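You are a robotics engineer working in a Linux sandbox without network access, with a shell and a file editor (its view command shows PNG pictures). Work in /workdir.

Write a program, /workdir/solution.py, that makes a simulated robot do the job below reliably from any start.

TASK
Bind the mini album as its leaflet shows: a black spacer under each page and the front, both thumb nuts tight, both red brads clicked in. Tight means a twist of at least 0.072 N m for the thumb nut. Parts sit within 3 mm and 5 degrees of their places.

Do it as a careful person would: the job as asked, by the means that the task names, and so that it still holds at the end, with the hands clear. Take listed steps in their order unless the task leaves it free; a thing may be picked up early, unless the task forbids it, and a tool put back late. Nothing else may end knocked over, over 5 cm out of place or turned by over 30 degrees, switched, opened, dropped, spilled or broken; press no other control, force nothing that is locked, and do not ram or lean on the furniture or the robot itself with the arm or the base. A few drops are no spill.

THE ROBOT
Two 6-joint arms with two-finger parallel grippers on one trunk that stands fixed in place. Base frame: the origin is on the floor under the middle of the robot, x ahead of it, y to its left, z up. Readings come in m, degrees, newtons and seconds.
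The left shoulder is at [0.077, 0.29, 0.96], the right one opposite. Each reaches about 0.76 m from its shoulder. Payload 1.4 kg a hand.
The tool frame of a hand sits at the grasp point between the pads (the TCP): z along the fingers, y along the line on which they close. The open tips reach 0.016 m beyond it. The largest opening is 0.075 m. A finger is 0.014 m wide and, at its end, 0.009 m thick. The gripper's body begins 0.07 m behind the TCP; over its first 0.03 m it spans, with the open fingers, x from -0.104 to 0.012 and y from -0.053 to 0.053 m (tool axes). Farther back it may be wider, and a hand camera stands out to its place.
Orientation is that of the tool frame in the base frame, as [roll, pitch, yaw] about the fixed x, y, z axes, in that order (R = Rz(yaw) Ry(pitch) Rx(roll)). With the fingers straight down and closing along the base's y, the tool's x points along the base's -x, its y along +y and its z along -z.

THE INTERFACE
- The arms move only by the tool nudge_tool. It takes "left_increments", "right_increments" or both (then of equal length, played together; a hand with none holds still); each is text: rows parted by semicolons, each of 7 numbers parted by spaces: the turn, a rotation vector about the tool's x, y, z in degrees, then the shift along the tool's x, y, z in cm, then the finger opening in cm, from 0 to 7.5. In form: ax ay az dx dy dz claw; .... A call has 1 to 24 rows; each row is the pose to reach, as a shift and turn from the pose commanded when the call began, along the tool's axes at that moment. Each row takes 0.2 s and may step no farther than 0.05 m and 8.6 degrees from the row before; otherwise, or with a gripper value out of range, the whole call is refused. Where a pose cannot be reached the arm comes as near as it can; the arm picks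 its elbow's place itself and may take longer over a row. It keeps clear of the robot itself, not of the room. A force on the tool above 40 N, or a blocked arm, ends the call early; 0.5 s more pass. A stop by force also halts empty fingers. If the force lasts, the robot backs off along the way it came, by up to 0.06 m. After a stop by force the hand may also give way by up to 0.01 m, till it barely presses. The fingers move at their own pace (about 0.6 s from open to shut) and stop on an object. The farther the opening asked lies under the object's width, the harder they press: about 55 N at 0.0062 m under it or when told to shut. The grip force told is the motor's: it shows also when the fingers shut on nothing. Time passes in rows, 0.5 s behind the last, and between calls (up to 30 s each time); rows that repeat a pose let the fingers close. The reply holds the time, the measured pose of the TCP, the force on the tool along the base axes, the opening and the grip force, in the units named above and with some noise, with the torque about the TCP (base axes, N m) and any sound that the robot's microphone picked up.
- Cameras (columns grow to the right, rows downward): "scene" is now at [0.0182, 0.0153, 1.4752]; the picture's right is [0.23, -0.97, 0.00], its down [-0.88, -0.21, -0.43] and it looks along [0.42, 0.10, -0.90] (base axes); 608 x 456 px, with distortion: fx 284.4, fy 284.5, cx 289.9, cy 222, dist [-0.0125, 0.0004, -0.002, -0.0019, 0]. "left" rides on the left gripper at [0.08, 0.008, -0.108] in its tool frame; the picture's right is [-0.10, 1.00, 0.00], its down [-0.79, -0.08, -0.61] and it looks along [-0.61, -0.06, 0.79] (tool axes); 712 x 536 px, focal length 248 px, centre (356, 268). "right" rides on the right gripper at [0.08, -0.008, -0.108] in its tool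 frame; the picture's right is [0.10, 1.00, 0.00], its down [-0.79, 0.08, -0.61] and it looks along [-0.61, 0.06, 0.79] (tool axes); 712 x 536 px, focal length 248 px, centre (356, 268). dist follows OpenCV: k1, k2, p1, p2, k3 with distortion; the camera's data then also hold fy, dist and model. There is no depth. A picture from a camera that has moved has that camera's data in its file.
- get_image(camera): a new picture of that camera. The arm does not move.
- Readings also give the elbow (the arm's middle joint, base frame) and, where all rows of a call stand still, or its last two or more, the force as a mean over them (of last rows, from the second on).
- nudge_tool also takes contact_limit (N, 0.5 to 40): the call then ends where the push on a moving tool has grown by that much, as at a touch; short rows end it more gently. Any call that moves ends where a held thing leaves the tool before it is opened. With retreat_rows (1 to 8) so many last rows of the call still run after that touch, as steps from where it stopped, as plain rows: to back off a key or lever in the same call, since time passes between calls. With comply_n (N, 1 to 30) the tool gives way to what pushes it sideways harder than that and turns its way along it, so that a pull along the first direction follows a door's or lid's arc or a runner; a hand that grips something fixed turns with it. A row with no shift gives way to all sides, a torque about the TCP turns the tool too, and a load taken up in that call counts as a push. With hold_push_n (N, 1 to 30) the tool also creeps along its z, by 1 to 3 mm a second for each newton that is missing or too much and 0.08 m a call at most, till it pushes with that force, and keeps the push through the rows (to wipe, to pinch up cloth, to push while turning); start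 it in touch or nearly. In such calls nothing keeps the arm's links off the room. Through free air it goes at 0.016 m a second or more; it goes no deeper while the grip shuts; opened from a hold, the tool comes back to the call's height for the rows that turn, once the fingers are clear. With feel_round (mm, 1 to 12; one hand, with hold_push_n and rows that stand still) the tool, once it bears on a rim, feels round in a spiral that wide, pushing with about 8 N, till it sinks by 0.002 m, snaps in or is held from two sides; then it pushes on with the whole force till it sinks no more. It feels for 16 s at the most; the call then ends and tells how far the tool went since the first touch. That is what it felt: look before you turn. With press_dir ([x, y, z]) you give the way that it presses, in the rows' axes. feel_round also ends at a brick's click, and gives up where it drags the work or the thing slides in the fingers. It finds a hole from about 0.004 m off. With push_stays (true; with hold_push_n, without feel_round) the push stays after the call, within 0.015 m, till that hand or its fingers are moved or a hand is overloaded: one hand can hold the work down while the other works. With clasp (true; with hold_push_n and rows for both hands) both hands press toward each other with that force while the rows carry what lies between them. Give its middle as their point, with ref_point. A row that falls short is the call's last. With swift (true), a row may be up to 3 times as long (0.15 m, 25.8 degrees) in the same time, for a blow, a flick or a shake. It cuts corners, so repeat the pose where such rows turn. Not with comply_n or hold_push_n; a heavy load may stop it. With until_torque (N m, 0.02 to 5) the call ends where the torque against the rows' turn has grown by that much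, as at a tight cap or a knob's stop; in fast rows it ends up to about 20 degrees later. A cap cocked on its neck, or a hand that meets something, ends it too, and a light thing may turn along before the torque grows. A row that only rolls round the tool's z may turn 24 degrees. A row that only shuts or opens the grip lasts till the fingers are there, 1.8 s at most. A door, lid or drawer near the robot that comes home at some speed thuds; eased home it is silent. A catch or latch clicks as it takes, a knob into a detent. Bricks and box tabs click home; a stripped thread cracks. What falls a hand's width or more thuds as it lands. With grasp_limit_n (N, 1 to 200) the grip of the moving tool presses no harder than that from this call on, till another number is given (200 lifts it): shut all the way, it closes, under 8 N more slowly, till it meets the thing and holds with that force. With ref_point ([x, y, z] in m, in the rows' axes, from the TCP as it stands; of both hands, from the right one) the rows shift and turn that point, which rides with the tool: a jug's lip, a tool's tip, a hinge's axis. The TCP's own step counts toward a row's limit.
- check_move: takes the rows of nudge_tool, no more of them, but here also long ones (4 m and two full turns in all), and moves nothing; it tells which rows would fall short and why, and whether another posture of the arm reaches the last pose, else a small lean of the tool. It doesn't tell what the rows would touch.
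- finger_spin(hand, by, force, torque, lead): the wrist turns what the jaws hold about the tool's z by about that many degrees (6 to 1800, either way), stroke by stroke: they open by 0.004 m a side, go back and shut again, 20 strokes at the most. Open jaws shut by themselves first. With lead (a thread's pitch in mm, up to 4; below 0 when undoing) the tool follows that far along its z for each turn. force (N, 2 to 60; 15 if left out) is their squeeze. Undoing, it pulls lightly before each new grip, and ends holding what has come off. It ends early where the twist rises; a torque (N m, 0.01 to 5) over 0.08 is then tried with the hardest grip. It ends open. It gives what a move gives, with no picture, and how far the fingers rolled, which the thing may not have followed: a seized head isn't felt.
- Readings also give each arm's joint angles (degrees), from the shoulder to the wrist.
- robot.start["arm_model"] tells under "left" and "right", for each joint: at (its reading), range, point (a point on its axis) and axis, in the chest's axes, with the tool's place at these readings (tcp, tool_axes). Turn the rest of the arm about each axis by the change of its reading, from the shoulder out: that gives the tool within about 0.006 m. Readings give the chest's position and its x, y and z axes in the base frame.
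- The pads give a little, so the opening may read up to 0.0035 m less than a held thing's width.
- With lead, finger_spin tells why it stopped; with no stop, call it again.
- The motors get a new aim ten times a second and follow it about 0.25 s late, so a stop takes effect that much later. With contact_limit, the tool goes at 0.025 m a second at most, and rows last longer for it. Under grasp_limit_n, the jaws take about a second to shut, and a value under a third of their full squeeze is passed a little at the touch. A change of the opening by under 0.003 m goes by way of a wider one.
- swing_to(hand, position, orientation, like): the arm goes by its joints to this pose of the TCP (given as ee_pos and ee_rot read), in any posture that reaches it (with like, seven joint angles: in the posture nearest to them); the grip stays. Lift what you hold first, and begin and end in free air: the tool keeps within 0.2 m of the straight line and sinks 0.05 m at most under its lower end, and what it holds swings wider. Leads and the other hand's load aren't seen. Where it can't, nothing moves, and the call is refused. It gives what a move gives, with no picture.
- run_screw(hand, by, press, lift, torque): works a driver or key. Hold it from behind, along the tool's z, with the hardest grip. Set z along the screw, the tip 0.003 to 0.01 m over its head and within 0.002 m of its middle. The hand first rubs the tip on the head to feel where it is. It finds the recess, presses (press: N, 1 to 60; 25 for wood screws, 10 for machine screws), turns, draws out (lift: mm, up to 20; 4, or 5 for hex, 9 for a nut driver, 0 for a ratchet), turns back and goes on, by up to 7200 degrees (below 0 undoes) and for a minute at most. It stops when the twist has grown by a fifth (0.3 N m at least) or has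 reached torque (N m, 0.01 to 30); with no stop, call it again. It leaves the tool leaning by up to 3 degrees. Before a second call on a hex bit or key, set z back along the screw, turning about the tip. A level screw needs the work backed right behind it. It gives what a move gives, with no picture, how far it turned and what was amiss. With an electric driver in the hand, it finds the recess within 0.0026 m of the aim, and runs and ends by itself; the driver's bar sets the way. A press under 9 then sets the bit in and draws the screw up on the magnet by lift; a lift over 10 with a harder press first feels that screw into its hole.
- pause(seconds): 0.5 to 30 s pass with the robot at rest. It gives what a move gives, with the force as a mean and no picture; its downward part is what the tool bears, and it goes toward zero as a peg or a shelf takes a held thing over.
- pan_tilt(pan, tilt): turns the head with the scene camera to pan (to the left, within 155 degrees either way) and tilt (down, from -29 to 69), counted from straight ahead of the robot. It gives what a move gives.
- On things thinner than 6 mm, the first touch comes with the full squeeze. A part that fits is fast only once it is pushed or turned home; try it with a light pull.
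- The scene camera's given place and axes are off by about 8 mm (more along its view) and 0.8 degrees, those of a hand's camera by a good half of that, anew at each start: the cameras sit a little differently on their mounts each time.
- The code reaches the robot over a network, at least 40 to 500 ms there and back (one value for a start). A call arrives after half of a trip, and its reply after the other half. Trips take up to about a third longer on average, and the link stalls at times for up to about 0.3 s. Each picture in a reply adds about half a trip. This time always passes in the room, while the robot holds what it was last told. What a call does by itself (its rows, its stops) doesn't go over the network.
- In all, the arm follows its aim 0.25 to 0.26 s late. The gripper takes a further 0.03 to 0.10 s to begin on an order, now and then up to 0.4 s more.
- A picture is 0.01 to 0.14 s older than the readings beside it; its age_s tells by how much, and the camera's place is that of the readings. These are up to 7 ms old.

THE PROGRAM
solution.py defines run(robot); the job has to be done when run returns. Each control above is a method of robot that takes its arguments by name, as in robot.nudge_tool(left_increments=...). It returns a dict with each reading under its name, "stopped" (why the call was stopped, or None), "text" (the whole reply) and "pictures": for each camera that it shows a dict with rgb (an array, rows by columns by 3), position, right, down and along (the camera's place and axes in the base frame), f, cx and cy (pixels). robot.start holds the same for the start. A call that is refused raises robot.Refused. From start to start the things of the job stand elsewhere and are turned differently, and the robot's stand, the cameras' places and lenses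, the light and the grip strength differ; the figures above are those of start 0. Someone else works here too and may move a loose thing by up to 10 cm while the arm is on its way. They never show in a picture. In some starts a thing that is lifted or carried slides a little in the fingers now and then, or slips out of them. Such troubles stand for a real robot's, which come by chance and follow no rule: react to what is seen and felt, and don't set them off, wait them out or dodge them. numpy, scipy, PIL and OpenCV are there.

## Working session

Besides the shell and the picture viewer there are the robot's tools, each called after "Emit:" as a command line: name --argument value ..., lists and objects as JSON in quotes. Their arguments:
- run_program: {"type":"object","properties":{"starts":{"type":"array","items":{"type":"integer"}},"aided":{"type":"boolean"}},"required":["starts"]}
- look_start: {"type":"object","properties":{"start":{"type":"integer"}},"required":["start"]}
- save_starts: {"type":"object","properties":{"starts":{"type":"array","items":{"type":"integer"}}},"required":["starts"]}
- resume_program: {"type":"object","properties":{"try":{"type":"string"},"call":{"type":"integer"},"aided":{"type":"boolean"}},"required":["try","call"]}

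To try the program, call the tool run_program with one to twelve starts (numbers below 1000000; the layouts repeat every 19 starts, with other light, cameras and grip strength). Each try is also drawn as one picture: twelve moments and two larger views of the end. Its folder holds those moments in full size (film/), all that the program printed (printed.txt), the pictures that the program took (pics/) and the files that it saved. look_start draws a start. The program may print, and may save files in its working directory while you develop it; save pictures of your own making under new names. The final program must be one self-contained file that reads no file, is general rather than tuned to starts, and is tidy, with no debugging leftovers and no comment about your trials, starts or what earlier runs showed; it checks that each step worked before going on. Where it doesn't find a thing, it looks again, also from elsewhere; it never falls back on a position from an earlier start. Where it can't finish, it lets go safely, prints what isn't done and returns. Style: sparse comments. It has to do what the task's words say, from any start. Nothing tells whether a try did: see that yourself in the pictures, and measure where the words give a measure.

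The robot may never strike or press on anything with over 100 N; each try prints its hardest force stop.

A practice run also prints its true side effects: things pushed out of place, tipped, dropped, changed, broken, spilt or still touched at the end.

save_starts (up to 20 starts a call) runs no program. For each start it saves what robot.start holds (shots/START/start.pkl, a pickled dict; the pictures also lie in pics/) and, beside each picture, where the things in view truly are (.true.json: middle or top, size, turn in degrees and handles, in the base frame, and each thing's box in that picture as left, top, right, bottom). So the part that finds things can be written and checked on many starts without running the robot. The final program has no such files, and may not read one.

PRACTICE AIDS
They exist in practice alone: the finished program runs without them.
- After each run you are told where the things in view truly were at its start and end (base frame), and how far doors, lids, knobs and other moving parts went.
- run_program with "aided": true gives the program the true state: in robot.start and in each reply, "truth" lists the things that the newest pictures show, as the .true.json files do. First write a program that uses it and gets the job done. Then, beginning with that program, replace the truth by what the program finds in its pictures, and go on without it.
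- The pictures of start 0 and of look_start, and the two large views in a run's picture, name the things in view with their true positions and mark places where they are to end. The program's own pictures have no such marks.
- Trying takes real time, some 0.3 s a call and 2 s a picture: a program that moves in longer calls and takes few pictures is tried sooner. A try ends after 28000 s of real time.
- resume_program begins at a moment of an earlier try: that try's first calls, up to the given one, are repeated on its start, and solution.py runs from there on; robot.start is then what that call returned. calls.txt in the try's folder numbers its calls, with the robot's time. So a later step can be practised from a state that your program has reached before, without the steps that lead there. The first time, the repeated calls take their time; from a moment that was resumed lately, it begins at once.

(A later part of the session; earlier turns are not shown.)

Emit:
run_program --starts '[67,78,79,80,81,82,83,84,85,86,87,88]' --aided true

```text
start 67: the program ran to its end; ended at 1448 s after 644 calls; force stops 5, the hardest at 40 N; side effects: none; picture: runs/023_start67/film.png
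truly, at the start (base frame, m): spacer strip middle [0.419, 0.139, 0.76], turned 46.0 degrees; album page middle [0.272, 0.095, 0.761], turned -131.0 degrees; spacer strip middle [0.453, 0.106, 0.76], turned 46.0 degrees; album page middle [0.58, -0.195, 0.761], turned 60.0 degrees; spacer strip middle [0.486, 0.074, 0.76], turned 46.0 degrees; album page middle [0.502, -0.15, 0.761], turned 60.0 degrees; spacer strip middle [0.52, 0.041, 0.76], turned 46.0 degrees; album page middle [0.205, 0.155, 0.761], turned -131.0 degrees; spacer strip middle [0.553, 0.008, 0.76], turned 46.0 degrees; album front middle [0.334, 0.24, 0.759], turned -71.0 degrees; thumb nut middle [0.572, -0.059, 0.752], turned -159.0 degrees; berry brad middle [0.611, -0.017, 0.757], turned -118.0 degrees; thumb nut middle [0.666, -0.131, 0.752], turned -109.0 degrees; berry brad middle [0.656, -0.04, 0.757], turned -118.0 degrees; page rest middle [0.238, 0.125, 0.751], turned -41.0 degrees; cover rest middle [0.334, 0.24, 0.751], turned 19.0 degrees
truly, at the end (base frame, m): spacer strip middle [0.391, -0.013, 0.786], turned -45.0 degrees; album page middle [0.377, -0.027, 0.767], turned -45.0 degrees; album page middle [0.376, -0.027, 0.773], turned -45.0 degrees; spacer strip middle [0.391, -0.012, 0.774], turned -45.0 degrees; album page middle [0.377, -0.027, 0.779], turned -44.0 degrees; spacer strip middle [0.391, -0.013, 0.768], turned -45.0 degrees; album page middle [0.376, -0.027, 0.785], turned -45.0 degrees; spacer strip middle [0.391, -0.012, 0.762], turned -45.0 degrees; album front middle [0.377, -0.027, 0.789], turned -45.0 degrees; thumb nut middle [0.363, 0.016, 0.797], turned 172.0 degrees; berry brad middle [0.333, -0.002, 0.793], turned -89.0 degrees; thumb nut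 middle [0.419, -0.04, 0.797], turned -176.0 degrees; berry brad middle [0.403, -0.071, 0.793], turned -118.0 degrees; red gift box right lid wing middle [0.205, 0.432, 0.746], turned to 0.0 degrees (shut 90.0, open 0.0); cover rest middle [0.334, 0.24, 0.751], turned 19.0 degrees; red gift box lid middle [0.14, 0.493, 0.746], turned to -0.0 degrees (shut 90.0, open 0.0)
truly, parts that move: red gift box right lid wing turns from 90 (shut) to 0 (open) degrees: 0 at the start, 0 to 0 on the way, 0 at the end; red gift box lid turns from 90 (shut) to 0 (open) degrees: -0 at the start, -0 to -0 on the way, -0 at the end
the right arm was stopped: stopped in row 2 (right hand): the force on the tool passed its limit at 40 N (the readings are from after the stop); the commanded pose is now the measured one
the right arm was stopped: stopped in row 5 (right hand): the force on the tool passed its limit at 40 N (the readings are from after the stop); the commanded pose is now the measured one
the right arm was stopped: stopped in row 4 (right hand): the force on the tool passed its limit at 40 N (the readings are from after the stop); the commanded pose is now the measured one
the right arm was stopped: stopped in row 4 (right hand): the force on the tool passed its limit at 40 N (the readings are from after the stop); the commanded pose is now the measured one
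the right arm was stopped: stopped in row 3 (right hand): the force on the tool passed its limit at 40 N (the readings are from after the stop); the commanded pose is now the measured one
The album is bound.

start 78: the program ran to its end; ended at 1085 s after 624 calls; force stops 0; side effects: none; picture: runs/023_start78/film.png
truly, at the start (base frame, m): spacer strip middle [0.404, 0.128, 0.76], turned 45.0 degrees; album page middle [0.282, 0.093, 0.761], turned -135.0 degrees; spacer strip middle [0.437, 0.095, 0.76], turned 45.0 degrees; album page middle [0.585, -0.208, 0.761], turned 52.0 degrees; spacer strip middle [0.47, 0.062, 0.76], turned 45.0 degrees; album page middle [0.514, -0.153, 0.761], turned 52.0 degrees; spacer strip middle [0.504, 0.029, 0.76], turned 45.0 degrees; album page middle [0.219, 0.157, 0.761], turned -135.0 degrees; spacer strip middle [0.537, -0.004, 0.76], turned 45.0 degrees; album front middle [0.327, 0.229, 0.759], turned -29.0 degrees; thumb nut middle [0.619, -0.065, 0.752], turned -148.0 degrees; berry brad middle [0.635, -0.006, 0.757], turned -140.0 degrees; thumb nut middle [0.646, -0.097, 0.752], turned -113.0 degrees; berry brad middle [0.667, -0.044, 0.757], turned -140.0 degrees; page rest middle [0.25, 0.125, 0.751], turned -45.0 degrees; album back middle [0.377, -0.026, 0.778], turned -45.0 degrees
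truly, at the end (base frame, m): spacer strip middle [0.391, -0.013, 0.786], turned -45.0 degrees; album page middle [0.377, -0.027, 0.767], turned -45.0 degrees; spacer strip middle [0.391, -0.012, 0.78], turned -45.0 degrees; album page middle [0.376, -0.026, 0.773], turned -45.0 degrees; spacer strip middle [0.391, -0.012, 0.774], turned -45.0 degrees; album page middle [0.376, -0.027, 0.779], turned -45.0 degrees; spacer strip middle [0.391, -0.011, 0.768], turned -45.0 degrees; album page middle [0.376, -0.026, 0.785], turned -45.0 degrees; spacer strip middle [0.391, -0.012, 0.762], turned -45.0 degrees; album front middle [0.376, -0.027, 0.789], turned -45.0 degrees; thumb nut middle [0.363, 0.017, 0.797], turned 171.0 degrees; berry brad middle [0.333, -0.001, 0.793], turned -111.0 degrees; thumb nut middle [0.419, -0.04, 0.797], turned -178.0 degrees; berry brad middle [0.402, -0.071, 0.793], turned -141.0 degrees; red gift box right lid wing middle [0.205, 0.432, 0.746], turned to 0.0 degrees (shut 90.0, open 0.0); red gift box lid middle [0.14, 0.493, 0.746], turned to -0.0 degrees (shut 90.0, open 0.0)
truly, parts that move: red gift box right lid wing turns from 90 (shut) to 0 (open) degrees: 0 at the start, 0 to 0 on the way, 0 at the end; red gift box lid turns from 90 (shut) to 0 (open) degrees: -0 at the start, -0 to -0 on the way, -0 at the end
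The album is bound.

start 79: the program ran to its end; ended at 1260 s after 602 calls; force stops 0; side effects: none; picture: runs/023_start79/film.png
truly, at the start (base frame, m): spacer strip middle [0.411, 0.158, 0.76], turned 40.0 degrees; album page middle [0.268, 0.111, 0.761], turned -138.0 degrees; spacer strip middle [0.441, 0.122, 0.76], turned 40.0 degrees; album page middle [0.556, -0.195, 0.761], turned 50.0 degrees; spacer strip middle [0.471, 0.086, 0.76], turned 40.0 degrees; album page middle [0.487, -0.137, 0.761], turned 50.0 degrees; spacer strip middle [0.501, 0.05, 0.76], turned 40.0 degrees; album page middle [0.208, 0.178, 0.761], turned -138.0 degrees; spacer strip middle [0.532, 0.014, 0.76], turned 40.0 degrees; album front middle [0.3, 0.264, 0.759], turned -51.0 degrees; thumb nut middle [0.592, -0.1, 0.752], turned -112.0 degrees; berry brad middle [0.637, -0.021, 0.757], turned -139.0 degrees; thumb nut middle [0.652, -0.123, 0.752], turned -115.0 degrees; berry brad middle [0.67, -0.059, 0.757], turned -139.0 degrees; page rest middle [0.238, 0.144, 0.751], turned -48.0 degrees; cover rest middle [0.3, 0.264, 0.751], turned 39.0 degrees
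truly, at the end (base frame, m): spacer strip middle [0.391, -0.013, 0.786], turned -45.0 degrees; album page middle [0.377, -0.026, 0.767], turned -45.0 degrees; spacer strip middle [0.391, -0.012, 0.78], turned -45.0 degrees; album page middle [0.376, -0.027, 0.773], turned -45.0 degrees; spacer strip middle [0.391, -0.012, 0.774], turned -45.0 degrees; album page middle [0.376, -0.027, 0.779], turned -45.0 degrees; spacer strip middle [0.391, -0.012, 0.768], turned -45.0 degrees; album page middle [0.377, -0.027, 0.785], turned -45.0 degrees; spacer strip middle [0.391, -0.012, 0.762], turned -45.0 degrees; album front middle [0.376, -0.027, 0.789], turned -45.0 degrees; thumb nut middle [0.419, -0.04, 0.797], turned -166.0 degrees; berry brad middle [0.332, -0.002, 0.793], turned -141.0 degrees; thumb nut middle [0.363, 0.016, 0.797], turned -154.0 degrees; berry brad middle [0.402, -0.071, 0.793], turned -134.0 degrees; red gift box right lid wing middle [0.205, 0.432, 0.746], turned to 0.0 degrees (shut 90.0, open 0.0); cover rest middle [0.3, 0.264, 0.751], turned 39.0 degrees
truly, parts that move: red gift box right lid wing turns from 90 (shut) to 0 (open) degrees: 0 at the start, 0 to 0 on the way, 0 at the end; red gift box right inner wall turns from 90 (shut) to 0 (open) degrees: 0 at the start, 0 to 0 on the way, 0 at the end
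The album is bound.

start 80: the program ran to its end; ended at 1227 s after 616 calls; force stops 0; side effects: none; picture: runs/023_start80/film.png
truly, at the start (base frame, m): spacer strip middle [0.398, 0.142, 0.76], turned 51.0 degrees; album page middle [0.276, 0.13, 0.761], turned -129.0 degrees; spacer strip middle [0.434, 0.112, 0.76], turned 51.0 degrees; album page middle [0.574, -0.19, 0.761], turned 41.0 degrees; spacer strip middle [0.471, 0.083, 0.76], turned 51.0 degrees; album page middle [0.514, -0.122, 0.761], turned 41.0 degrees; spacer strip middle [0.507, 0.053, 0.76], turned 51.0 degrees; album page middle [0.206, 0.187, 0.761], turned -129.0 degrees; spacer strip middle [0.543, 0.023, 0.76], turned 51.0 degrees; album front middle [0.33, 0.281, 0.759], turned -74.0 degrees; thumb nut middle [0.582, -0.061, 0.752], turned -139.0 degrees; berry brad middle [0.617, 0.001, 0.757], turned -145.0 degrees; thumb nut middle [0.679, -0.113, 0.752], turned -117.0 degrees; berry brad middle [0.646, -0.04, 0.757], turned -145.0 degrees; cover rest middle [0.33, 0.281, 0.751], turned 16.0 degrees; album back middle [0.377, -0.026, 0.778], turned -45.0 degrees
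truly, at the end (base frame, m): spacer strip middle [0.391, -0.012, 0.786], turned -45.0 degrees; album page middle [0.376, -0.026, 0.767], turned -45.0 degrees; spacer strip middle [0.391, -0.011, 0.78], turned -45.0 degrees; album page middle [0.376, -0.026, 0.773], turned -45.0 degrees; spacer strip middle [0.391, -0.012, 0.774], turned -45.0 degrees; album page middle [0.377, -0.026, 0.779], turned -45.0 degrees; spacer strip middle [0.391, -0.011, 0.768], turned -45.0 degrees; album page middle [0.376, -0.026, 0.785], turned -45.0 degrees; spacer strip middle [0.391, -0.011, 0.762], turned -45.0 degrees; album front middle [0.377, -0.026, 0.789], turned -45.0 degrees; thumb nut middle [0.419, -0.04, 0.797], turned 166.0 degrees; berry brad middle [0.333, -0.001, 0.793], turned -144.0 degrees; thumb nut middle [0.363, 0.017, 0.797], turned -152.0 degrees; berry brad middle [0.403, -0.07, 0.793], turned -143.0 degrees; red gift box right lid wing middle [0.205, 0.432, 0.746], turned to 0.0 degrees (shut 90.0, open 0.0); cover rest middle [0.33, 0.281, 0.751], turned 16.0 degrees
truly, parts that move: red gift box right lid wing turns from 90 (shut) to 0 (open) degrees: 0 at the start, 0 to 0 on the way, 0 at the end; red gift box right inner wall turns from 90 (shut) to 0 (open) degrees: 0 at the start, 0 to 0 on the way, 0 at the end
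The album is bound.

start 81: the program ran to its end; ended at 1329 s after 658 calls; force stops 0; side effects: none; picture: runs/023_start81/film.png
truly, at the start (base frame, m): spacer strip middle [0.427, 0.142, 0.76], turned 48.0 degrees; album page middle [0.282, 0.1, 0.761], turned -126.0 degrees; spacer strip middle [0.461, 0.11, 0.76], turned 48.0 degrees; album page middle [0.591, -0.221, 0.761], turned 40.0 degrees; spacer strip middle [0.496, 0.078, 0.76], turned 48.0 degrees; album page middle [0.534, -0.151, 0.761], turned 40.0 degrees; spacer strip middle [0.531, 0.047, 0.76], turned 48.0 degrees; album page middle [0.209, 0.152, 0.761], turned -126.0 degrees; spacer strip middle [0.566, 0.015, 0.76], turned 48.0 degrees; album front middle [0.327, 0.228, 0.759], turned -44.0 degrees; thumb nut middle [0.506, -0.051, 0.752], turned -121.0 degrees; berry brad middle [0.689, -0.055, 0.757], turned -141.0 degrees; thumb nut middle [0.678, -0.125, 0.752], turned -127.0 degrees; page rest middle [0.245, 0.126, 0.751], turned -36.0 degrees; cover rest middle [0.327, 0.228, 0.751], turned 46.0 degrees; album back middle [0.377, -0.026, 0.778], turned -45.0 degrees
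truly, at the end (base frame, m): spacer strip middle [0.392, -0.012, 0.786], turned -45.0 degrees; album page middle [0.377, -0.026, 0.767], turned -45.0 degrees; spacer strip middle [0.392, -0.012, 0.78], turned -45.0 degrees; album page middle [0.378, -0.026, 0.773], turned -45.0 degrees; album page middle [0.377, -0.026, 0.779], turned -45.0 degrees; spacer strip middle [0.391, -0.012, 0.768], turned -45.0 degrees; album page middle [0.377, -0.027, 0.785], turned -45.0 degrees; album front middle [0.377, -0.026, 0.789], turned -45.0 degrees; thumb nut middle [0.42, -0.04, 0.797], turned -178.0 degrees; berry brad middle [0.334, -0.001, 0.793], turned -119.0 degrees; thumb nut middle [0.364, 0.017, 0.797], turned -150.0 degrees; berry brad middle [0.403, -0.07, 0.793], turned -136.0 degrees; red gift box right lid wing middle [0.205, 0.432, 0.746], turned to 0.0 degrees (shut 90.0, open 0.0); cover rest middle [0.327, 0.228, 0.751], turned 46.0 degrees; red gift box lid middle [0.14, 0.494, 0.746], turned to -0.0 degrees (shut 90.0, open 0.0); red gift box tuck flap middle [0.19, 0.543, 0.746], turned to -0.0 degrees (shut 90.0, open 0.0)
truly, parts that move: red gift box right lid wing turns from 90 (shut) to 0 (open) degrees: 0 at the start, 0 to 0 on the way, 0 at the end; red gift box lid turns from 90 (shut) to 0 (open) degrees: -0 at the start, -0 to -0 on the way, -0 at the end; red gift box right inner wall turns from 90 (shut) to 0 (open) degrees: 0 at the start, 0 to 0 on the way, 0 at the end; red gift box tuck flap turns from 90 (shut) to 0 (open) degrees: -0 at the start, -0 to -0 on the way, -0 at the end
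the left arm was stopped: stopped in row 5 (left hand): the held thing left the tool; the commanded pose is now the measured one
The album is bound.

start 82: the program ran to its end; ended at 1171 s after 607 calls; force stops 0; side effects: none; picture: runs/023_start82/film.png
truly, at the start (base frame, m): spacer strip middle [0.42, 0.136, 0.76], turned 45.0 degrees; album page middle [0.266, 0.115, 0.761], turned -136.0 degrees; spacer strip middle [0.453, 0.103, 0.76], turned 45.0 degrees; album page middle [0.572, -0.21, 0.761], turned 42.0 degrees; spacer strip middle [0.487, 0.07, 0.76], turned 45.0 degrees; album page middle [0.512, -0.143, 0.761], turned 42.0 degrees; spacer strip middle [0.52, 0.036, 0.76], turned 45.0 degrees; album page middle [0.203, 0.18, 0.761], turned -136.0 degrees; spacer strip middle [0.553, 0.003, 0.76], turned 45.0 degrees; album front middle [0.343, 0.235, 0.759], turned -54.0 degrees; thumb nut middle [0.599, -0.056, 0.752], turned -131.0 degrees; thumb nut middle [0.626, 0.015, 0.752], turned -122.0 degrees; page rest middle [0.234, 0.147, 0.751], turned -46.0 degrees; cover rest middle [0.343, 0.235, 0.751], turned 36.0 degrees; album back middle [0.377, -0.026, 0.778], turned -45.0 degrees; spacer rest middle [0.487, 0.07, 0.751], turned -45.0 degrees
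truly, at the end (base frame, m): spacer strip middle [0.391, -0.012, 0.786], turned -45.0 degrees; album page middle [0.376, -0.026, 0.767], turned -45.0 degrees; spacer strip middle [0.391, -0.012, 0.78], turned -45.0 degrees; album page middle [0.376, -0.026, 0.773], turned -45.0 degrees; spacer strip middle [0.39, -0.012, 0.774], turned -45.0 degrees; album page middle [0.376, -0.027, 0.779], turned -45.0 degrees; spacer strip middle [0.39, -0.012, 0.768], turned -45.0 degrees; album page middle [0.376, -0.026, 0.785], turned -45.0 degrees; spacer strip middle [0.391, -0.011, 0.762], turned -45.0 degrees; album front middle [0.376, -0.026, 0.789], turned -45.0 degrees; thumb nut middle [0.419, -0.04, 0.797], turned 173.0 degrees; berry brad middle [0.332, -0.001, 0.793], turned -120.0 degrees; thumb nut middle [0.362, 0.017, 0.797], turned -170.0 degrees; berry brad middle [0.401, -0.07, 0.793], turned -119.0 degrees; red gift box right lid wing middle [0.205, 0.432, 0.746], turned to 0.0 degrees (shut 90.0, open 0.0); red gift box lid middle [0.14, 0.494, 0.746], turned to -0.0 degrees (shut 90.0, open 0.0)
truly, parts that move: red gift box right lid wing turns from 90 (shut) to 0 (open) degrees: 0 at the start, 0 to 0 on the way, 0 at the end; red gift box lid turns from 90 (shut) to 0 (open) degrees: -0 at the start, -0 to -0 on the way, -0 at the end; red gift box tuck flap turns from 90 (shut) to 0 (open) degrees: -0 at the start, -0 to -0 on the way, -0 at the end; red gift box right inner wall turns from 90 (shut) to 0 (open) degrees: 0 at the start, 0 to 0 on the way, 0 at the end; red gift box right wall top turns from 90 (shut) to 0 (open) degrees: -0 at the start, -0 to -0 on the way, -0 at the end
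The album is bound.

start 83: the program ran to its end; ended at 1314 s after 594 calls; force stops 0; side effects: none; picture: runs/023_start83/film.png
truly, at the start (base frame, m): spacer strip middle [0.422, 0.133, 0.76], turned 48.0 degrees; album page middle [0.257, 0.102, 0.761], turned -153.0 degrees; spacer strip middle [0.458, 0.102, 0.76], turned 48.0 degrees; album page middle [0.579, -0.232, 0.761], turned 46.0 degrees; spacer strip middle [0.493, 0.071, 0.76], turned 48.0 degrees; album page middle [0.514, -0.169, 0.761], turned 46.0 degrees; spacer strip middle [0.528, 0.039, 0.76], turned 48.0 degrees; album page middle [0.217, 0.183, 0.761], turned -153.0 degrees; spacer strip middle [0.563, 0.008, 0.76], turned 48.0 degrees; album front middle [0.339, 0.239, 0.759], turned -36.0 degrees; thumb nut middle [0.486, -0.093, 0.752], turned -125.0 degrees; berry brad middle [0.679, -0.069, 0.757], turned -114.0 degrees; thumb nut middle [0.607, -0.128, 0.752], turned -150.0 degrees; berry brad middle [0.724, -0.09, 0.757], turned -114.0 degrees; page rest middle [0.237, 0.142, 0.751], turned -63.0 degrees; cover rest middle [0.339, 0.239, 0.751], turned 54.0 degrees
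truly, at the end (base frame, m): spacer strip middle [0.391, -0.013, 0.786], turned -45.0 degrees; album page middle [0.377, -0.027, 0.767], turned -45.0 degrees; spacer strip middle [0.391, -0.013, 0.78], turned -45.0 degrees; album page middle [0.377, -0.027, 0.773], turned -45.0 degrees; spacer strip middle [0.392, -0.012, 0.774], turned -45.0 degrees; album page middle [0.377, -0.027, 0.779], turned -45.0 degrees; album page middle [0.377, -0.027, 0.785], turned -45.0 degrees; spacer strip middle [0.391, -0.013, 0.762], turned -45.0 degrees; album front middle [0.376, -0.027, 0.789], turned -45.0 degrees; thumb nut middle [0.42, -0.041, 0.797], turned -178.0 degrees; berry brad middle [0.333, -0.002, 0.793], turned -84.0 degrees; thumb nut middle [0.363, 0.016, 0.797], turned -175.0 degrees; berry brad middle [0.402, -0.071, 0.793], turned -114.0 degrees; red gift box right lid wing middle [0.205, 0.432, 0.746], turned to 0.0 degrees (shut 90.0, open 0.0); cover rest middle [0.339, 0.239, 0.751], turned 54.0 degrees; red gift box lid middle [0.14, 0.493, 0.746], turned to -0.0 degrees (shut 90.0, open 0.0)
truly, parts that move: red gift box right lid wing turns from 90 (shut) to 0 (open) degrees: 0 at the start, 0 to 0 on the way, 0 at the end; red gift box right back ear turns from 90 (shut) to 0 (open) degrees: 0 at the start, 0 to 0 on the way, 0 at the end; red gift box right inner wall turns from 90 (shut) to 0 (open) degrees: 0 at the start, 0 to 0 on the way, 0 at the end; red gift box lid turns from 90 (shut) to 0 (open) degrees: -0 at the start, -0 to -0 on the way, -0 at the end
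The album is bound.

start 84: the program ran to its end; ended at 1429 s after 627 calls; force stops 0; side effects: none; picture: runs/023_start84/film.png
truly, at the start (base frame, m): spacer strip middle [0.428, 0.125, 0.76], turned 45.0 degrees; album page middle [0.272, 0.127, 0.761], turned -137.0 degrees; spacer strip middle [0.461, 0.092, 0.76], turned 45.0 degrees; album page middle [0.572, -0.208, 0.761], turned 45.0 degrees; spacer strip middle [0.495, 0.059, 0.76], turned 45.0 degrees; album page middle [0.509, -0.144, 0.761], turned 45.0 degrees; spacer strip middle [0.528, 0.026, 0.76], turned 45.0 degrees; album page middle [0.211, 0.193, 0.761], turned -137.0 degrees; spacer strip middle [0.561, -0.008, 0.76], turned 45.0 degrees; album front middle [0.36, 0.218, 0.759], turned -37.0 degrees; thumb nut middle [0.599, -0.069, 0.752], turned -115.0 degrees; berry brad middle [0.656, -0.053, 0.757], turned -129.0 degrees; thumb nut middle [0.664, -0.159, 0.752], turned -146.0 degrees; berry brad middle [0.694, -0.085, 0.757], turned -129.0 degrees; page rest middle [0.242, 0.16, 0.751], turned -47.0 degrees; cover rest middle [0.36, 0.218, 0.751], turned 53.0 degrees
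truly, at the end (base frame, m): spacer strip middle [0.392, -0.013, 0.786], turned -45.0 degrees; album page middle [0.377, -0.026, 0.767], turned -45.0 degrees; album page middle [0.377, -0.026, 0.773], turned -45.0 degrees; spacer strip middle [0.392, -0.012, 0.774], turned -45.0 degrees; album page middle [0.377, -0.026, 0.779], turned -45.0 degrees; album page middle [0.377, -0.026, 0.785], turned -45.0 degrees; spacer strip middle [0.392, -0.012, 0.762], turned -45.0 degrees; album front middle [0.377, -0.026, 0.789], turned -45.0 degrees; thumb nut middle [0.42, -0.04, 0.797], turned 179.0 degrees; berry brad middle [0.333, -0.001, 0.793], turned -101.0 degrees; thumb nut middle [0.363, 0.016, 0.797], turned 169.0 degrees; berry brad middle [0.402, -0.07, 0.793], turned -151.0 degrees; red gift box right lid wing middle [0.205, 0.432, 0.746], turned to 0.0 degrees (shut 90.0, open 0.0); red gift box lid middle [0.14, 0.494, 0.746], turned to -0.0 degrees (shut 90.0, open 0.0); red gift box tuck flap middle [0.19, 0.543, 0.746], turned to -0.0 degrees (shut 90.0, open 0.0); cover rest middle [0.36, 0.218, 0.751], turned 53.0 degrees
truly, parts that move: red gift box right lid wing turns from 90 (shut) to 0 (open) degrees: 0 at the start, 0 to 0 on the way, 0 at the end; red gift box right back ear turns from 90 (shut) to 0 (open) degrees: 0 at the start, 0 to 0 on the way, 0 at the end; red gift box lid turns from 90 (shut) to 0 (open) degrees: -0 at the start, -0 to -0 on the way, -0 at the end; red gift box right inner wall turns from 90 (shut) to 0 (open) degrees: 0 at the start, 0 to 0 on the way, 0 at the end; red gift box tuck flap turns from 90 (shut) to 0 (open) degrees: -0 at the start, -0 to -0 on the way, -0 at the end
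the left arm was stopped: stopped in row 9 (left hand): the held thing left the tool; the commanded pose is now the measured one
The album is bound.

start 85: the program ran to its end; ended at 1119 s after 591 calls; force stops 0; side effects: none; picture: runs/023_start85/film.png
truly, at the start (base frame, m): spacer strip middle [0.411, 0.162, 0.76], turned 44.0 degrees; album page middle [0.268, 0.123, 0.761], turned -140.0 degrees; spacer strip middle [0.444, 0.128, 0.76], turned 44.0 degrees; album page middle [0.563, -0.186, 0.761], turned 49.0 degrees; spacer strip middle [0.476, 0.094, 0.76], turned 44.0 degrees; album page middle [0.495, -0.128, 0.761], turned 49.0 degrees; spacer strip middle [0.509, 0.06, 0.76], turned 44.0 degrees; album page middle [0.21, 0.192, 0.761], turned -140.0 degrees; spacer strip middle [0.541, 0.026, 0.76], turned 44.0 degrees; album front middle [0.319, 0.286, 0.759], turned -37.0 degrees; thumb nut middle [0.597, -0.076, 0.752], turned -132.0 degrees; berry brad middle [0.637, -0.037, 0.757], turned -126.0 degrees; thumb nut middle [0.62, 0.024, 0.752], turned -111.0 degrees; berry brad middle [0.677, -0.066, 0.757], turned -126.0 degrees; album back middle [0.377, -0.026, 0.778], turned -45.0 degrees; cover rest middle [0.319, 0.286, 0.751], turned 53.0 degrees
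truly, at the end (base frame, m): spacer strip middle [0.391, -0.012, 0.786], turned -45.0 degrees; album page middle [0.376, -0.026, 0.767], turned -45.0 degrees; spacer strip middle [0.391, -0.012, 0.78], turned -45.0 degrees; album page middle [0.376, -0.025, 0.773], turned -45.0 degrees; spacer strip middle [0.391, -0.012, 0.774], turned -44.0 degrees; album page middle [0.376, -0.026, 0.779], turned -45.0 degrees; spacer strip middle [0.39, -0.011, 0.768], turned -45.0 degrees; album page middle [0.376, -0.027, 0.785], turned -45.0 degrees; spacer strip middle [0.39, -0.012, 0.762], turned -45.0 degrees; album front middle [0.376, -0.027, 0.789], turned -45.0 degrees; thumb nut middle [0.419, -0.04, 0.797], turned 175.0 degrees; berry brad middle [0.332, -0.001, 0.793], turned -99.0 degrees; thumb nut middle [0.363, 0.017, 0.797], turned -158.0 degrees; berry brad middle [0.402, -0.07, 0.793], turned -119.0 degrees; red gift box right lid wing middle [0.205, 0.432, 0.746], turned to 0.0 degrees (shut 90.0, open 0.0); cover rest middle [0.319, 0.286, 0.751], turned 53.0 degrees
truly, parts that move: red gift box right lid wing turns from 90 (shut) to 0 (open) degrees: 0 at the start, 0 to 0 on the way, 0 at the end; red gift box right inner wall turns from 90 (shut) to 0 (open) degrees: 0 at the start, 0 to 0 on the way, 0 at the end; red gift box lid turns from 90 (shut) to 0 (open) degrees: -0 at the start, -0 to -0 on the way, -0 at the end; red gift box tuck flap turns from 90 (shut) to 0 (open) degrees: -0 at the start, -0 to -0 on the way, -0 at the end; red gift box right wall top turns from 90 (shut) to 0 (open) degrees: -0 at the start, -0 to -0 on the way, -0 at the end
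The album is bound.

start 86: the program ran to its end; ended at 994 s after 483 calls; force stops 0; side effects: none; picture: runs/023_start86/film.png
truly, at the start (base frame, m): spacer strip middle [0.419, 0.139, 0.76], turned 46.0 degrees; album page middle [0.272, 0.095, 0.761], turned -131.0 degrees; spacer strip middle [0.453, 0.106, 0.76], turned 46.0 degrees; album page middle [0.58, -0.195, 0.761], turned 60.0 degrees; spacer strip middle [0.486, 0.074, 0.76], turned 46.0 degrees; album page middle [0.502, -0.15, 0.761], turned 60.0 degrees; spacer strip middle [0.52, 0.041, 0.76], turned 46.0 degrees; album page middle [0.205, 0.155, 0.761], turned -131.0 degrees; spacer strip middle [0.553, 0.008, 0.76], turned 46.0 degrees; album front middle [0.334, 0.24, 0.759], turned -71.0 degrees; thumb nut middle [0.572, -0.059, 0.752], turned -159.0 degrees; berry brad middle [0.611, -0.017, 0.757], turned -118.0 degrees; thumb nut middle [0.666, -0.131, 0.752], turned -109.0 degrees; berry brad middle [0.656, -0.04, 0.757], turned -118.0 degrees; album back middle [0.377, -0.026, 0.778], turned -45.0 degrees; page rest middle [0.238, 0.125, 0.751], turned -41.0 degrees
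truly, at the end (base frame, m): spacer strip middle [0.392, -0.012, 0.779], turned -45.0 degrees; album page middle [0.378, -0.027, 0.767], turned -45.0 degrees; spacer strip middle [0.392, -0.012, 0.774], turned -45.0 degrees; album page middle [0.378, -0.026, 0.772], turned -45.0 degrees; spacer strip middle [0.423, 0.018, 0.747], turned -47.0 degrees; album page middle [0.377, -0.027, 0.778], turned -45.0 degrees; spacer strip middle [0.393, -0.012, 0.768], turned -45.0 degrees; album page middle [0.378, -0.027, 0.784], turned -45.0 degrees; spacer strip middle [0.392, -0.012, 0.762], turned -45.0 degrees; album front middle [0.334, 0.24, 0.759], turned -71.0 degrees; thumb nut middle [0.572, -0.059, 0.752], turned -159.0 degrees; berry brad middle [0.611, -0.017, 0.757], turned -118.0 degrees; thumb nut middle [0.666, -0.131, 0.752], turned -109.0 degrees; berry brad middle [0.656, -0.04, 0.757], turned -118.0 degrees; red gift box right lid wing middle [0.205, 0.432, 0.746], turned to 0.0 degrees (shut 90.0, open 0.0); cover rest middle [0.334, 0.24, 0.751], turned 19.0 degrees
truly, parts that move: red gift box right lid wing turns from 90 (shut) to 0 (open) degrees: 0 at the start, 0 to 0 on the way, 0 at the end; red gift box right back ear turns from 90 (shut) to 0 (open) degrees: 0 at the start, 0 to 0 on the way, 0 at the end
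the spacer does not go down the posts
a pose is out of reach
something is in the way of the fingers
something is in the way of the fingers
something is in the way of the fingers
something is in the way of the fingers
something is in the way of the fingers
something is in the way of the fingers
something is in the way of the fingers
something is in the way of the fingers
something is in the way of the fingers
something is in the way of the fingers
something is in the way of the fingers
the right arm falls short of a pose
the spacer is not fitted
the right arm falls short of a pose
Not done: spacer, front, nut, nut, brad, brad

start 87: the program ran to its end; ended at 1109 s after 611 calls; force stops 0; side effects: none; picture: runs/023_start87/film.png
truly, at the start (base frame, m): spacer strip middle [0.419, 0.136, 0.76], turned 44.0 degrees; album page middle [0.252, 0.111, 0.761], turned -153.0 degrees; spacer strip middle [0.451, 0.102, 0.76], turned 44.0 degrees; album page middle [0.595, -0.194, 0.761], turned 43.0 degrees; spacer strip middle [0.484, 0.068, 0.76], turned 44.0 degrees; album page middle [0.534, -0.128, 0.761], turned 43.0 degrees; spacer strip middle [0.516, 0.034, 0.76], turned 44.0 degrees; album page middle [0.21, 0.191, 0.761], turned -153.0 degrees; spacer strip middle [0.548, 0.0, 0.76], turned 44.0 degrees; album front middle [0.332, 0.254, 0.759], turned -50.0 degrees; thumb nut middle [0.618, -0.07, 0.752], turned -150.0 degrees; berry brad middle [0.698, -0.014, 0.757], turned -128.0 degrees; thumb nut middle [0.622, 0.015, 0.752], turned -125.0 degrees; berry brad middle [0.737, -0.045, 0.757], turned -128.0 degrees; album back middle [0.377, -0.026, 0.778], turned -45.0 degrees; page rest middle [0.231, 0.151, 0.751],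 turned -63.0 degrees
truly, at the end (base frame, m): album page middle [0.377, -0.026, 0.767], turned -45.0 degrees; album page middle [0.378, -0.026, 0.773], turned -45.0 degrees; album page middle [0.377, -0.026, 0.779], turned -45.0 degrees; album page middle [0.377, -0.027, 0.785], turned -45.0 degrees; album front middle [0.377, -0.027, 0.789], turned -45.0 degrees; thumb nut middle [0.42, -0.04, 0.797], turned 146.0 degrees; berry brad middle [0.333, -0.001, 0.793], turned -99.0 degrees; thumb nut middle [0.364, 0.016, 0.797], turned -167.0 degrees; berry brad middle [0.402, -0.071, 0.793], turned -95.0 degrees; red gift box right lid wing middle [0.205, 0.432, 0.746], turned to 0.0 degrees (shut 90.0, open 0.0); cover rest middle [0.332, 0.254, 0.751], turned 40.0 degrees; red gift box lid middle [0.14, 0.493, 0.746], turned to -0.0 degrees (shut 90.0, open 0.0); red gift box tuck flap middle [0.19, 0.543, 0.746], turned to -0.0 degrees (shut 90.0, open 0.0); page rest middle [0.231, 0.151, 0.751], turned -63.0 degrees; red gift box left lid wing middle [0.078, 0.558, 0.746], turned to 0.0 degrees (shut 90.0, open 0.0); red gift box left back ear middle [0.016, 0.511, 0.746], turned to 0.0 degrees (shut 90.0, open 0.0)
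truly, parts that move: red gift box right lid wing turns from 90 (shut) to 0 (open) degrees: 0 at the start, 0 to 0 on the way, 0 at the end; red gift box right back ear turns from 90 (shut) to 0 (open) degrees: 0 at the start, 0 to 0 on the way, 0 at the end; red gift box right inner wall turns from 90 (shut) to 0 (open) degrees: 0 at the start, 0 to 0 on the way, 0 at the end; red gift box right wall top turns from 90 (shut) to 0 (open) degrees: -0 at the start, -0 to -0 on the way, -0 at the end; red gift box lid turns from 90 (shut) to 0 (open) degrees: -0 at the start, -0 to -0 on the way, -0 at the end; red gift box tuck flap turns from 90 (shut) to 0 (open) degrees: -0 at the start, -0 to -0 on the way, -0 at the end; red gift box left lid wing turns from 90 (shut) to 0 (open) degrees: 0 at the start, 0 to 0 on the way, 0 at the end; red gift box left back ear turns from 90 (shut) to 0 (open) degrees: 0 at the start, 0 to 0 on the way, 0 at the end
The album is bound.

start 88: the program ran to its end; ended at 1308 s after 624 calls; force stops 0; side effects: none; picture: runs/023_start88/film.png
truly, at the start (base frame, m): spacer strip middle [0.425, 0.152, 0.76], turned 44.0 degrees; album page middle [0.27, 0.079, 0.761], turned -139.0 degrees; spacer strip middle [0.457, 0.118, 0.76], turned 44.0 degrees; album page middle [0.604, -0.207, 0.761], turned 50.0 degrees; spacer strip middle [0.49, 0.084, 0.76], turned 44.0 degrees; album page middle [0.534, -0.149, 0.761], turned 50.0 degrees; spacer strip middle [0.522, 0.051, 0.76], turned 44.0 degrees; album page middle [0.211, 0.147, 0.761], turned -139.0 degrees; spacer strip middle [0.555, 0.017, 0.76], turned 44.0 degrees; album front middle [0.319, 0.282, 0.759], turned -50.0 degrees;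 thumb nut middle [0.582, -0.047, 0.752], turned -137.0 degrees; berry brad middle [0.614, -0.009, 0.757], turned -141.0 degrees; thumb nut middle [0.672, -0.133, 0.752], turned -141.0 degrees; berry brad middle [0.646, -0.048, 0.757], turned -141.0 degrees; cover rest middle [0.319, 0.282, 0.751], turned 40.0 degrees; album back middle [0.377, -0.026, 0.778], turned -45.0 degrees
truly, at the end (base frame, m): spacer strip middle [0.391, -0.012, 0.786], turned -45.0 degrees; album page middle [0.376, -0.026, 0.767], turned -45.0 degrees; album page middle [0.377, -0.027, 0.773], turned -45.0 degrees; album page middle [0.376, -0.026, 0.779], turned -45.0 degrees; spacer strip middle [0.391, -0.013, 0.768], turned -45.0 degrees; album page middle [0.376, -0.027, 0.785], turned -45.0 degrees; album front middle [0.377, -0.027, 0.789], turned -45.0 degrees; thumb nut middle [0.42, -0.04, 0.797], turned 164.0 degrees; berry brad middle [0.333, -0.002, 0.793], turned -111.0 degrees; thumb nut middle [0.363, 0.016, 0.797], turned 158.0 degrees; berry brad middle [0.402, -0.071, 0.793], turned -110.0 degrees; red gift box right lid wing middle [0.205, 0.432, 0.746], turned to 0.0 degrees (shut 90.0, open 0.0); cover rest middle [0.319, 0.282, 0.751], turned 40.0 degrees; red gift box lid middle [0.14, 0.494, 0.746], turned to -0.0 degrees (shut 90.0, open 0.0); red gift box tuck flap middle [0.19, 0.543, 0.746], turned to -0.0 degrees (shut 90.0, open 0.0); page rest middle [0.24, 0.113, 0.751], turned -49.0 degrees
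truly, parts that move: red gift box right lid wing turns from 90 (shut) to 0 (open) degrees: 0 at the start, 0 to 0 on the way, 0 at the end; red gift box right inner wall turns from 90 (shut) to 0 (open) degrees: 0 at the start, 0 to 0 on the way, 0 at the end; red gift box right outer wall turns from 90 (shut) to 0 (open) degrees: -0 at the start, -0 to -0 on the way, -0 at the end; red gift box right back ear turns from 90 (shut) to 0 (open) degrees: 0 at the start, 0 to 0 on the way, 0 at the end; red gift box lid turns from 90 (shut) to 0 (open) degrees: -0 at the start, -0 to -0 on the way, -0 at the end; red gift box tuck flap turns from 90 (shut) to 0 (open) degrees: -0 at the start, -0 to -0 on the way, -0 at the end
the right arm was stopped: stopped in row 10 (right hand): the held thing left the tool; the commanded pose is now the measured one
The album is bound.
```

```bash
cd /workdir; grep -n "STOPPED" runs/023_start67/trace.txt | cut -c1-80; n=$(grep -n STOPPED runs/023_start67/trace.txt | head -1 | cut -d: -f1); sed -n "$((n-22)),$((n+14))p" runs/023_start67/trace.txt | cut -c1-220
```

```text
82:   97    STOPPED stopped in row 2 (right hand): the force on the tool passed 
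89:  100   STOPPED stopped in row 5 (right hand): the force on the tool passed i
94:  102   STOPPED stopped in row 4 (right hand): the force on the tool passed i
97:  105   STOPPED stopped in row 4 (right hand): the force on the tool passed i
100:  107   STOPPED stopped in row 3 (right hand): the force on the tool passed 
   80     o008 walnut 0.98 456 [-0.   -0.02  0.01  0.08 -0.01 -0.  ] (2 fits)
   80     o009 walnut 0.98 649 [ 0.02 -0.04  0.06 -0.01  0.01  0.01] 
   80     o010 walnut 0.99 751 [-0.01 -0.    0.    0.03 -0.02 -0.  ] 
   80     o011 walnut 0.96 686 [-0.01 -0.01 -0.02  0.06 -0.02 -0.01] 
   80     o012 walnut 0.97 403 [-0.01  0.   -0.01  0.04 -0.01 -0.01] 
   80     o013 black 1.0 80 [ 1.23 -2.95 -1.63  0.03 -0.    0.07] (7 fits)
   80   learn [-7.48 21.64  2.52  4.34  1.67 -1.06] -> [ 0.01  0.   -0.06  0.22  0.07  0.01]
   80   learn [-2.15  1.58  0.86  1.45  0.87 -0.02] -> [-0.01  0.   -0.05  0.15  0.09  0.01]
   80   learn [-0.15  0.62  0.02 -0.   -0.07 -0.35] -> [-0.01  0.    0.   -0.01 -0.02 -0.04]
   80   learn [ 0.61 -0.22 -0.26  0.48 -0.5  -0.05] -> [ 0.    0.01 -0.08  0.13 -0.08 -0.04]
   80   learn [-1.68 -2.19  0.24 -0.57  0.15  0.17] -> [-0.03 -0.19  0.33 -0.22 -0.02  0.04]
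   80  calibrate -> right J [ 0.95  0.63  1.04  2.42  2.06 -0.15] sag [ 0.11 -1.21 -0.93] base [ 8.14 -0.49  4.51] tool [ 0.19 -0.32 -0.64 -0.16  0.32  0.03]
   80  bind ==== spacer call 25
   80   plan -> spacer cost 14 right grip [-5.  0. 13.] tilt 20
   87    go -> [535.   6. 826.] x1 off [ 0.27 -1.    3.12] [ 0.2  -0.43  0.08] F [-11.5, -5.5, -1.0] w 33.6
   88    go -> [535.   6. 819.] x1 off [-0.76 -0.   -0.11] [-0.11  0.23 -0.08] F [9.3, 4.8, -0.1] w 33.6
   88      o014 black 0.99 178 [-0.03  0.01  0.02 -0.17  0.03 -0.  ] (2 fits)
   88    sight -> True [548.8  13.8 762.7] yaw 45.7 lean 0.6
   93    go -> [545.  10. 789.] x2 off [ 3.36  0.95 12.38] [ 0.45 -0.92 -0.05] F [9.0, 6.2, -0.5] w 33.6
   93      o015 black 1.0 192 [-1.93  0.01 -0.14  0.25  0.94  0.08] (2 fits)
   93    sight -> True [551.8  15.5 763. ] yaw 45.8 lean 0.3
   97    TEXT stopped in row 2 (right hand): the force on the tool passed its limit at 40 N (the readings are from after the stop); the commanded pose is now the measured one
   97    STOPPED stopped in row 2 (right hand): the force on the tool passed its limit at 40 N (the readings are from after the stop); the commanded pose is now the measured one
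   97    go TROUBLE the right arm was stopped: stopped in row 2 (right hand): the force on the tool passed its limit at 40 N (the readings are from after the stop); the commanded pose is now the measured one
   97    take TROUBLE the right arm was stopped: stopped in row 2 (right hand): the force on the tool passed its limit at 40 N (the readings are from after the stop); the commanded pose is now the measured one
   97   bind TROUBLE the right arm was stopped: stopped in row 2 (right hand): the force on the tool passed its limit at 40 N (the readings are from after the stop); the commanded pose is now the measured one
   97  recover spacer
   98   grip -> w 33.4 f 0.0
  100   TEXT stopped in row 5 (right hand): the force on the tool passed its limit at 40 N (the readings are from after the stop); the commanded pose is now the measured one
  100   STOPPED stopped in row 5 (right hand): the force on the tool passed its limit at 40 N (the readings are from after the stop); the commanded pose is now the measured one
  100   go TROUBLE the right arm was stopped: stopped in row 5 (right hand): the force on the tool passed its limit at 40 N (the readings are from after the stop); the commanded pose is now the measured one
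  100   recover TROUBLE the right arm was stopped: stopped in row 5 (right hand): the force on the tool passed its limit at 40 N (the readings are from after the stop); the commanded pose is now the measured one
  100  find spacer
  102   TEXT stopped in row 4 (right hand): the force on the tool passed its limit at 40 N (the readings are from after the stop); the commanded pose is now the measured one
  102   STOPPED stopped in row 4 (right hand): the force on the tool passed its limit at 40 N (the readings are from after the stop); the commanded pose is now the measured one
  102   go TROUBLE the right arm was stopped: stopped in row 4 (right hand): the force on the tool passed its limit at 40 N (the readings are from after the stop); the commanded pose is now the measured one
  105   TEXT stopped in row 4 (right hand): the force on the tool passed its limit at 40 N (the readings are from after the stop); the commanded pose is now the measured one
```

```bash
cd /workdir && cat tr.sh st.sh dr.sh; grep "====\|TROUBLE" runs/023_start86/trace.txt | cut -c1-120
```

```text
#!/bin/bash
# tr.sh RUN from to [cols]
awk -v a=$2 -v b=$3 '$1+0>=a && $1+0<=b' /workdir/runs/$1/trace.txt | grep -v "learn\|walnut" | sed 's/  */ /g; s/\[ /[/g; s/ \]/]/g' | cut -c1-${4:-150}
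#!/bin/bash
# st.sh RUN from to : compact threading trace
./tr.sh $1 $2 $3 200 | grep -v " go " | awk '/ o[0-9]+ /{o=$2; f=$4} /feel/{s=$4 $5} /play ->/{sub(/.*off /,""); sub(/ M .*/,""); p=$0} /check ->/{t=$1; sub(/.*-> /,""); print t, o, f, s, $0, "|", p; p="";s=""} /====|plan|seated|TROUBLE/{print}'
#!/bin/bash
# dr.sh RUN from to : compact drop-recovery trace
sed 's/  */ /g; s/\[ /[/g; s/ \]/]/g' runs/$1/trace.txt | awk -v a=$2 -v b=$3 '$1+0<a||$1+0>b{next}
/TRUE/{t=$0; sub(/.*TRUE/,"",t); split(t,z,/[][ ]+/); if((z[3]-x)^2+(z[4]-y)^2>6){print; x=z[3]; y=z[4]}; next}
/ o[0-9]+ /{o=$2}
/ go ->/{g=$0; sub(/.*off /,"",g); sub(/\] .*F/,"] F",g); sub(/ w .*/,"",g)}
/grip ->/{if($0!~/f 0\.[0-9]$/ || $5<3) print $0, "|", g; next}
/====.*DROP|plan|find ->|seated|bind TROUBLE|take -> T/{print}
/sight ->/{print $0, o}' | cut -c1-125
   75  bind ==== spacer call 25
  117  bind ==== blue call 47
  165  bind ==== spacer call 71
  223  bind ==== red call 101
  278  bind ==== spacer call 129
  539   bind TROUBLE the spacer does not go down the posts
  542   go TROUBLE a pose is out of reach
  542   recover TROUBLE a pose is out of reach
  542  bind ==== spacer call 223
  546  bind ==== spacer call 225
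  602  bind ==== cream call 256
  645  bind ==== spacer call 279
  653  bind ==== spacer call 283
  700  bind ==== green call 312
  737  bind ==== green call 331
  786  bind ==== spacer call 356
  791  bind ==== spacer call 359
  806    take TROUBLE something is in the way of the fingers
  806   bind TROUBLE something is in the way of the fingers
  809  bind ==== spacer call 369
  818    take TROUBLE something is in the way of the fingers
  818   bind TROUBLE something is in the way of the fingers
  820  bind ==== spacer call 378
  830  bind ==== spacer call 385
  840    take TROUBLE something is in the way of the fingers
  840   bind TROUBLE something is in the way of the fingers
  843  bind ==== spacer call 394
  851    take TROUBLE something is in the way of the fingers
  851   bind TROUBLE something is in the way of the fingers
  854  bind ==== spacer call 402
  863    take TROUBLE something is in the way of the fingers
  863   bind TROUBLE something is in the way of the fingers
  866  bind ==== spacer call 411
  884    take TROUBLE something is in the way of the fingers
  884   bind TROUBLE something is in the way of the fingers
  887  bind ==== spacer call 424
  903    take TROUBLE something is in the way of the fingers
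  903   bind TROUBLE something is in the way of the fingers
  906  bind ==== spacer call 435
  923    take TROUBLE something is in the way of the fingers
  923   bind TROUBLE something is in the way of the fingers
  926  bind ==== spacer call 446
  942    take TROUBLE something is in the way of the fingers
  942   bind TROUBLE something is in the way of the fingers
  945  bind ==== spacer call 457
  962    take TROUBLE something is in the way of the fingers
  962   bind TROUBLE something is in the way of the fingers
  965  bind ==== spacer call 468
  981    take TROUBLE something is in the way of the fingers
  981   bind TROUBLE something is in the way of the fingers
  984  bind ==== spacer call 479
  988    go TROUBLE the right arm falls short of a pose
  988    take TROUBLE the right arm falls short of a pose
  988   bind TROUBLE the right arm falls short of a pose
  993  go TROUBLE the right arm falls short of a pose
```

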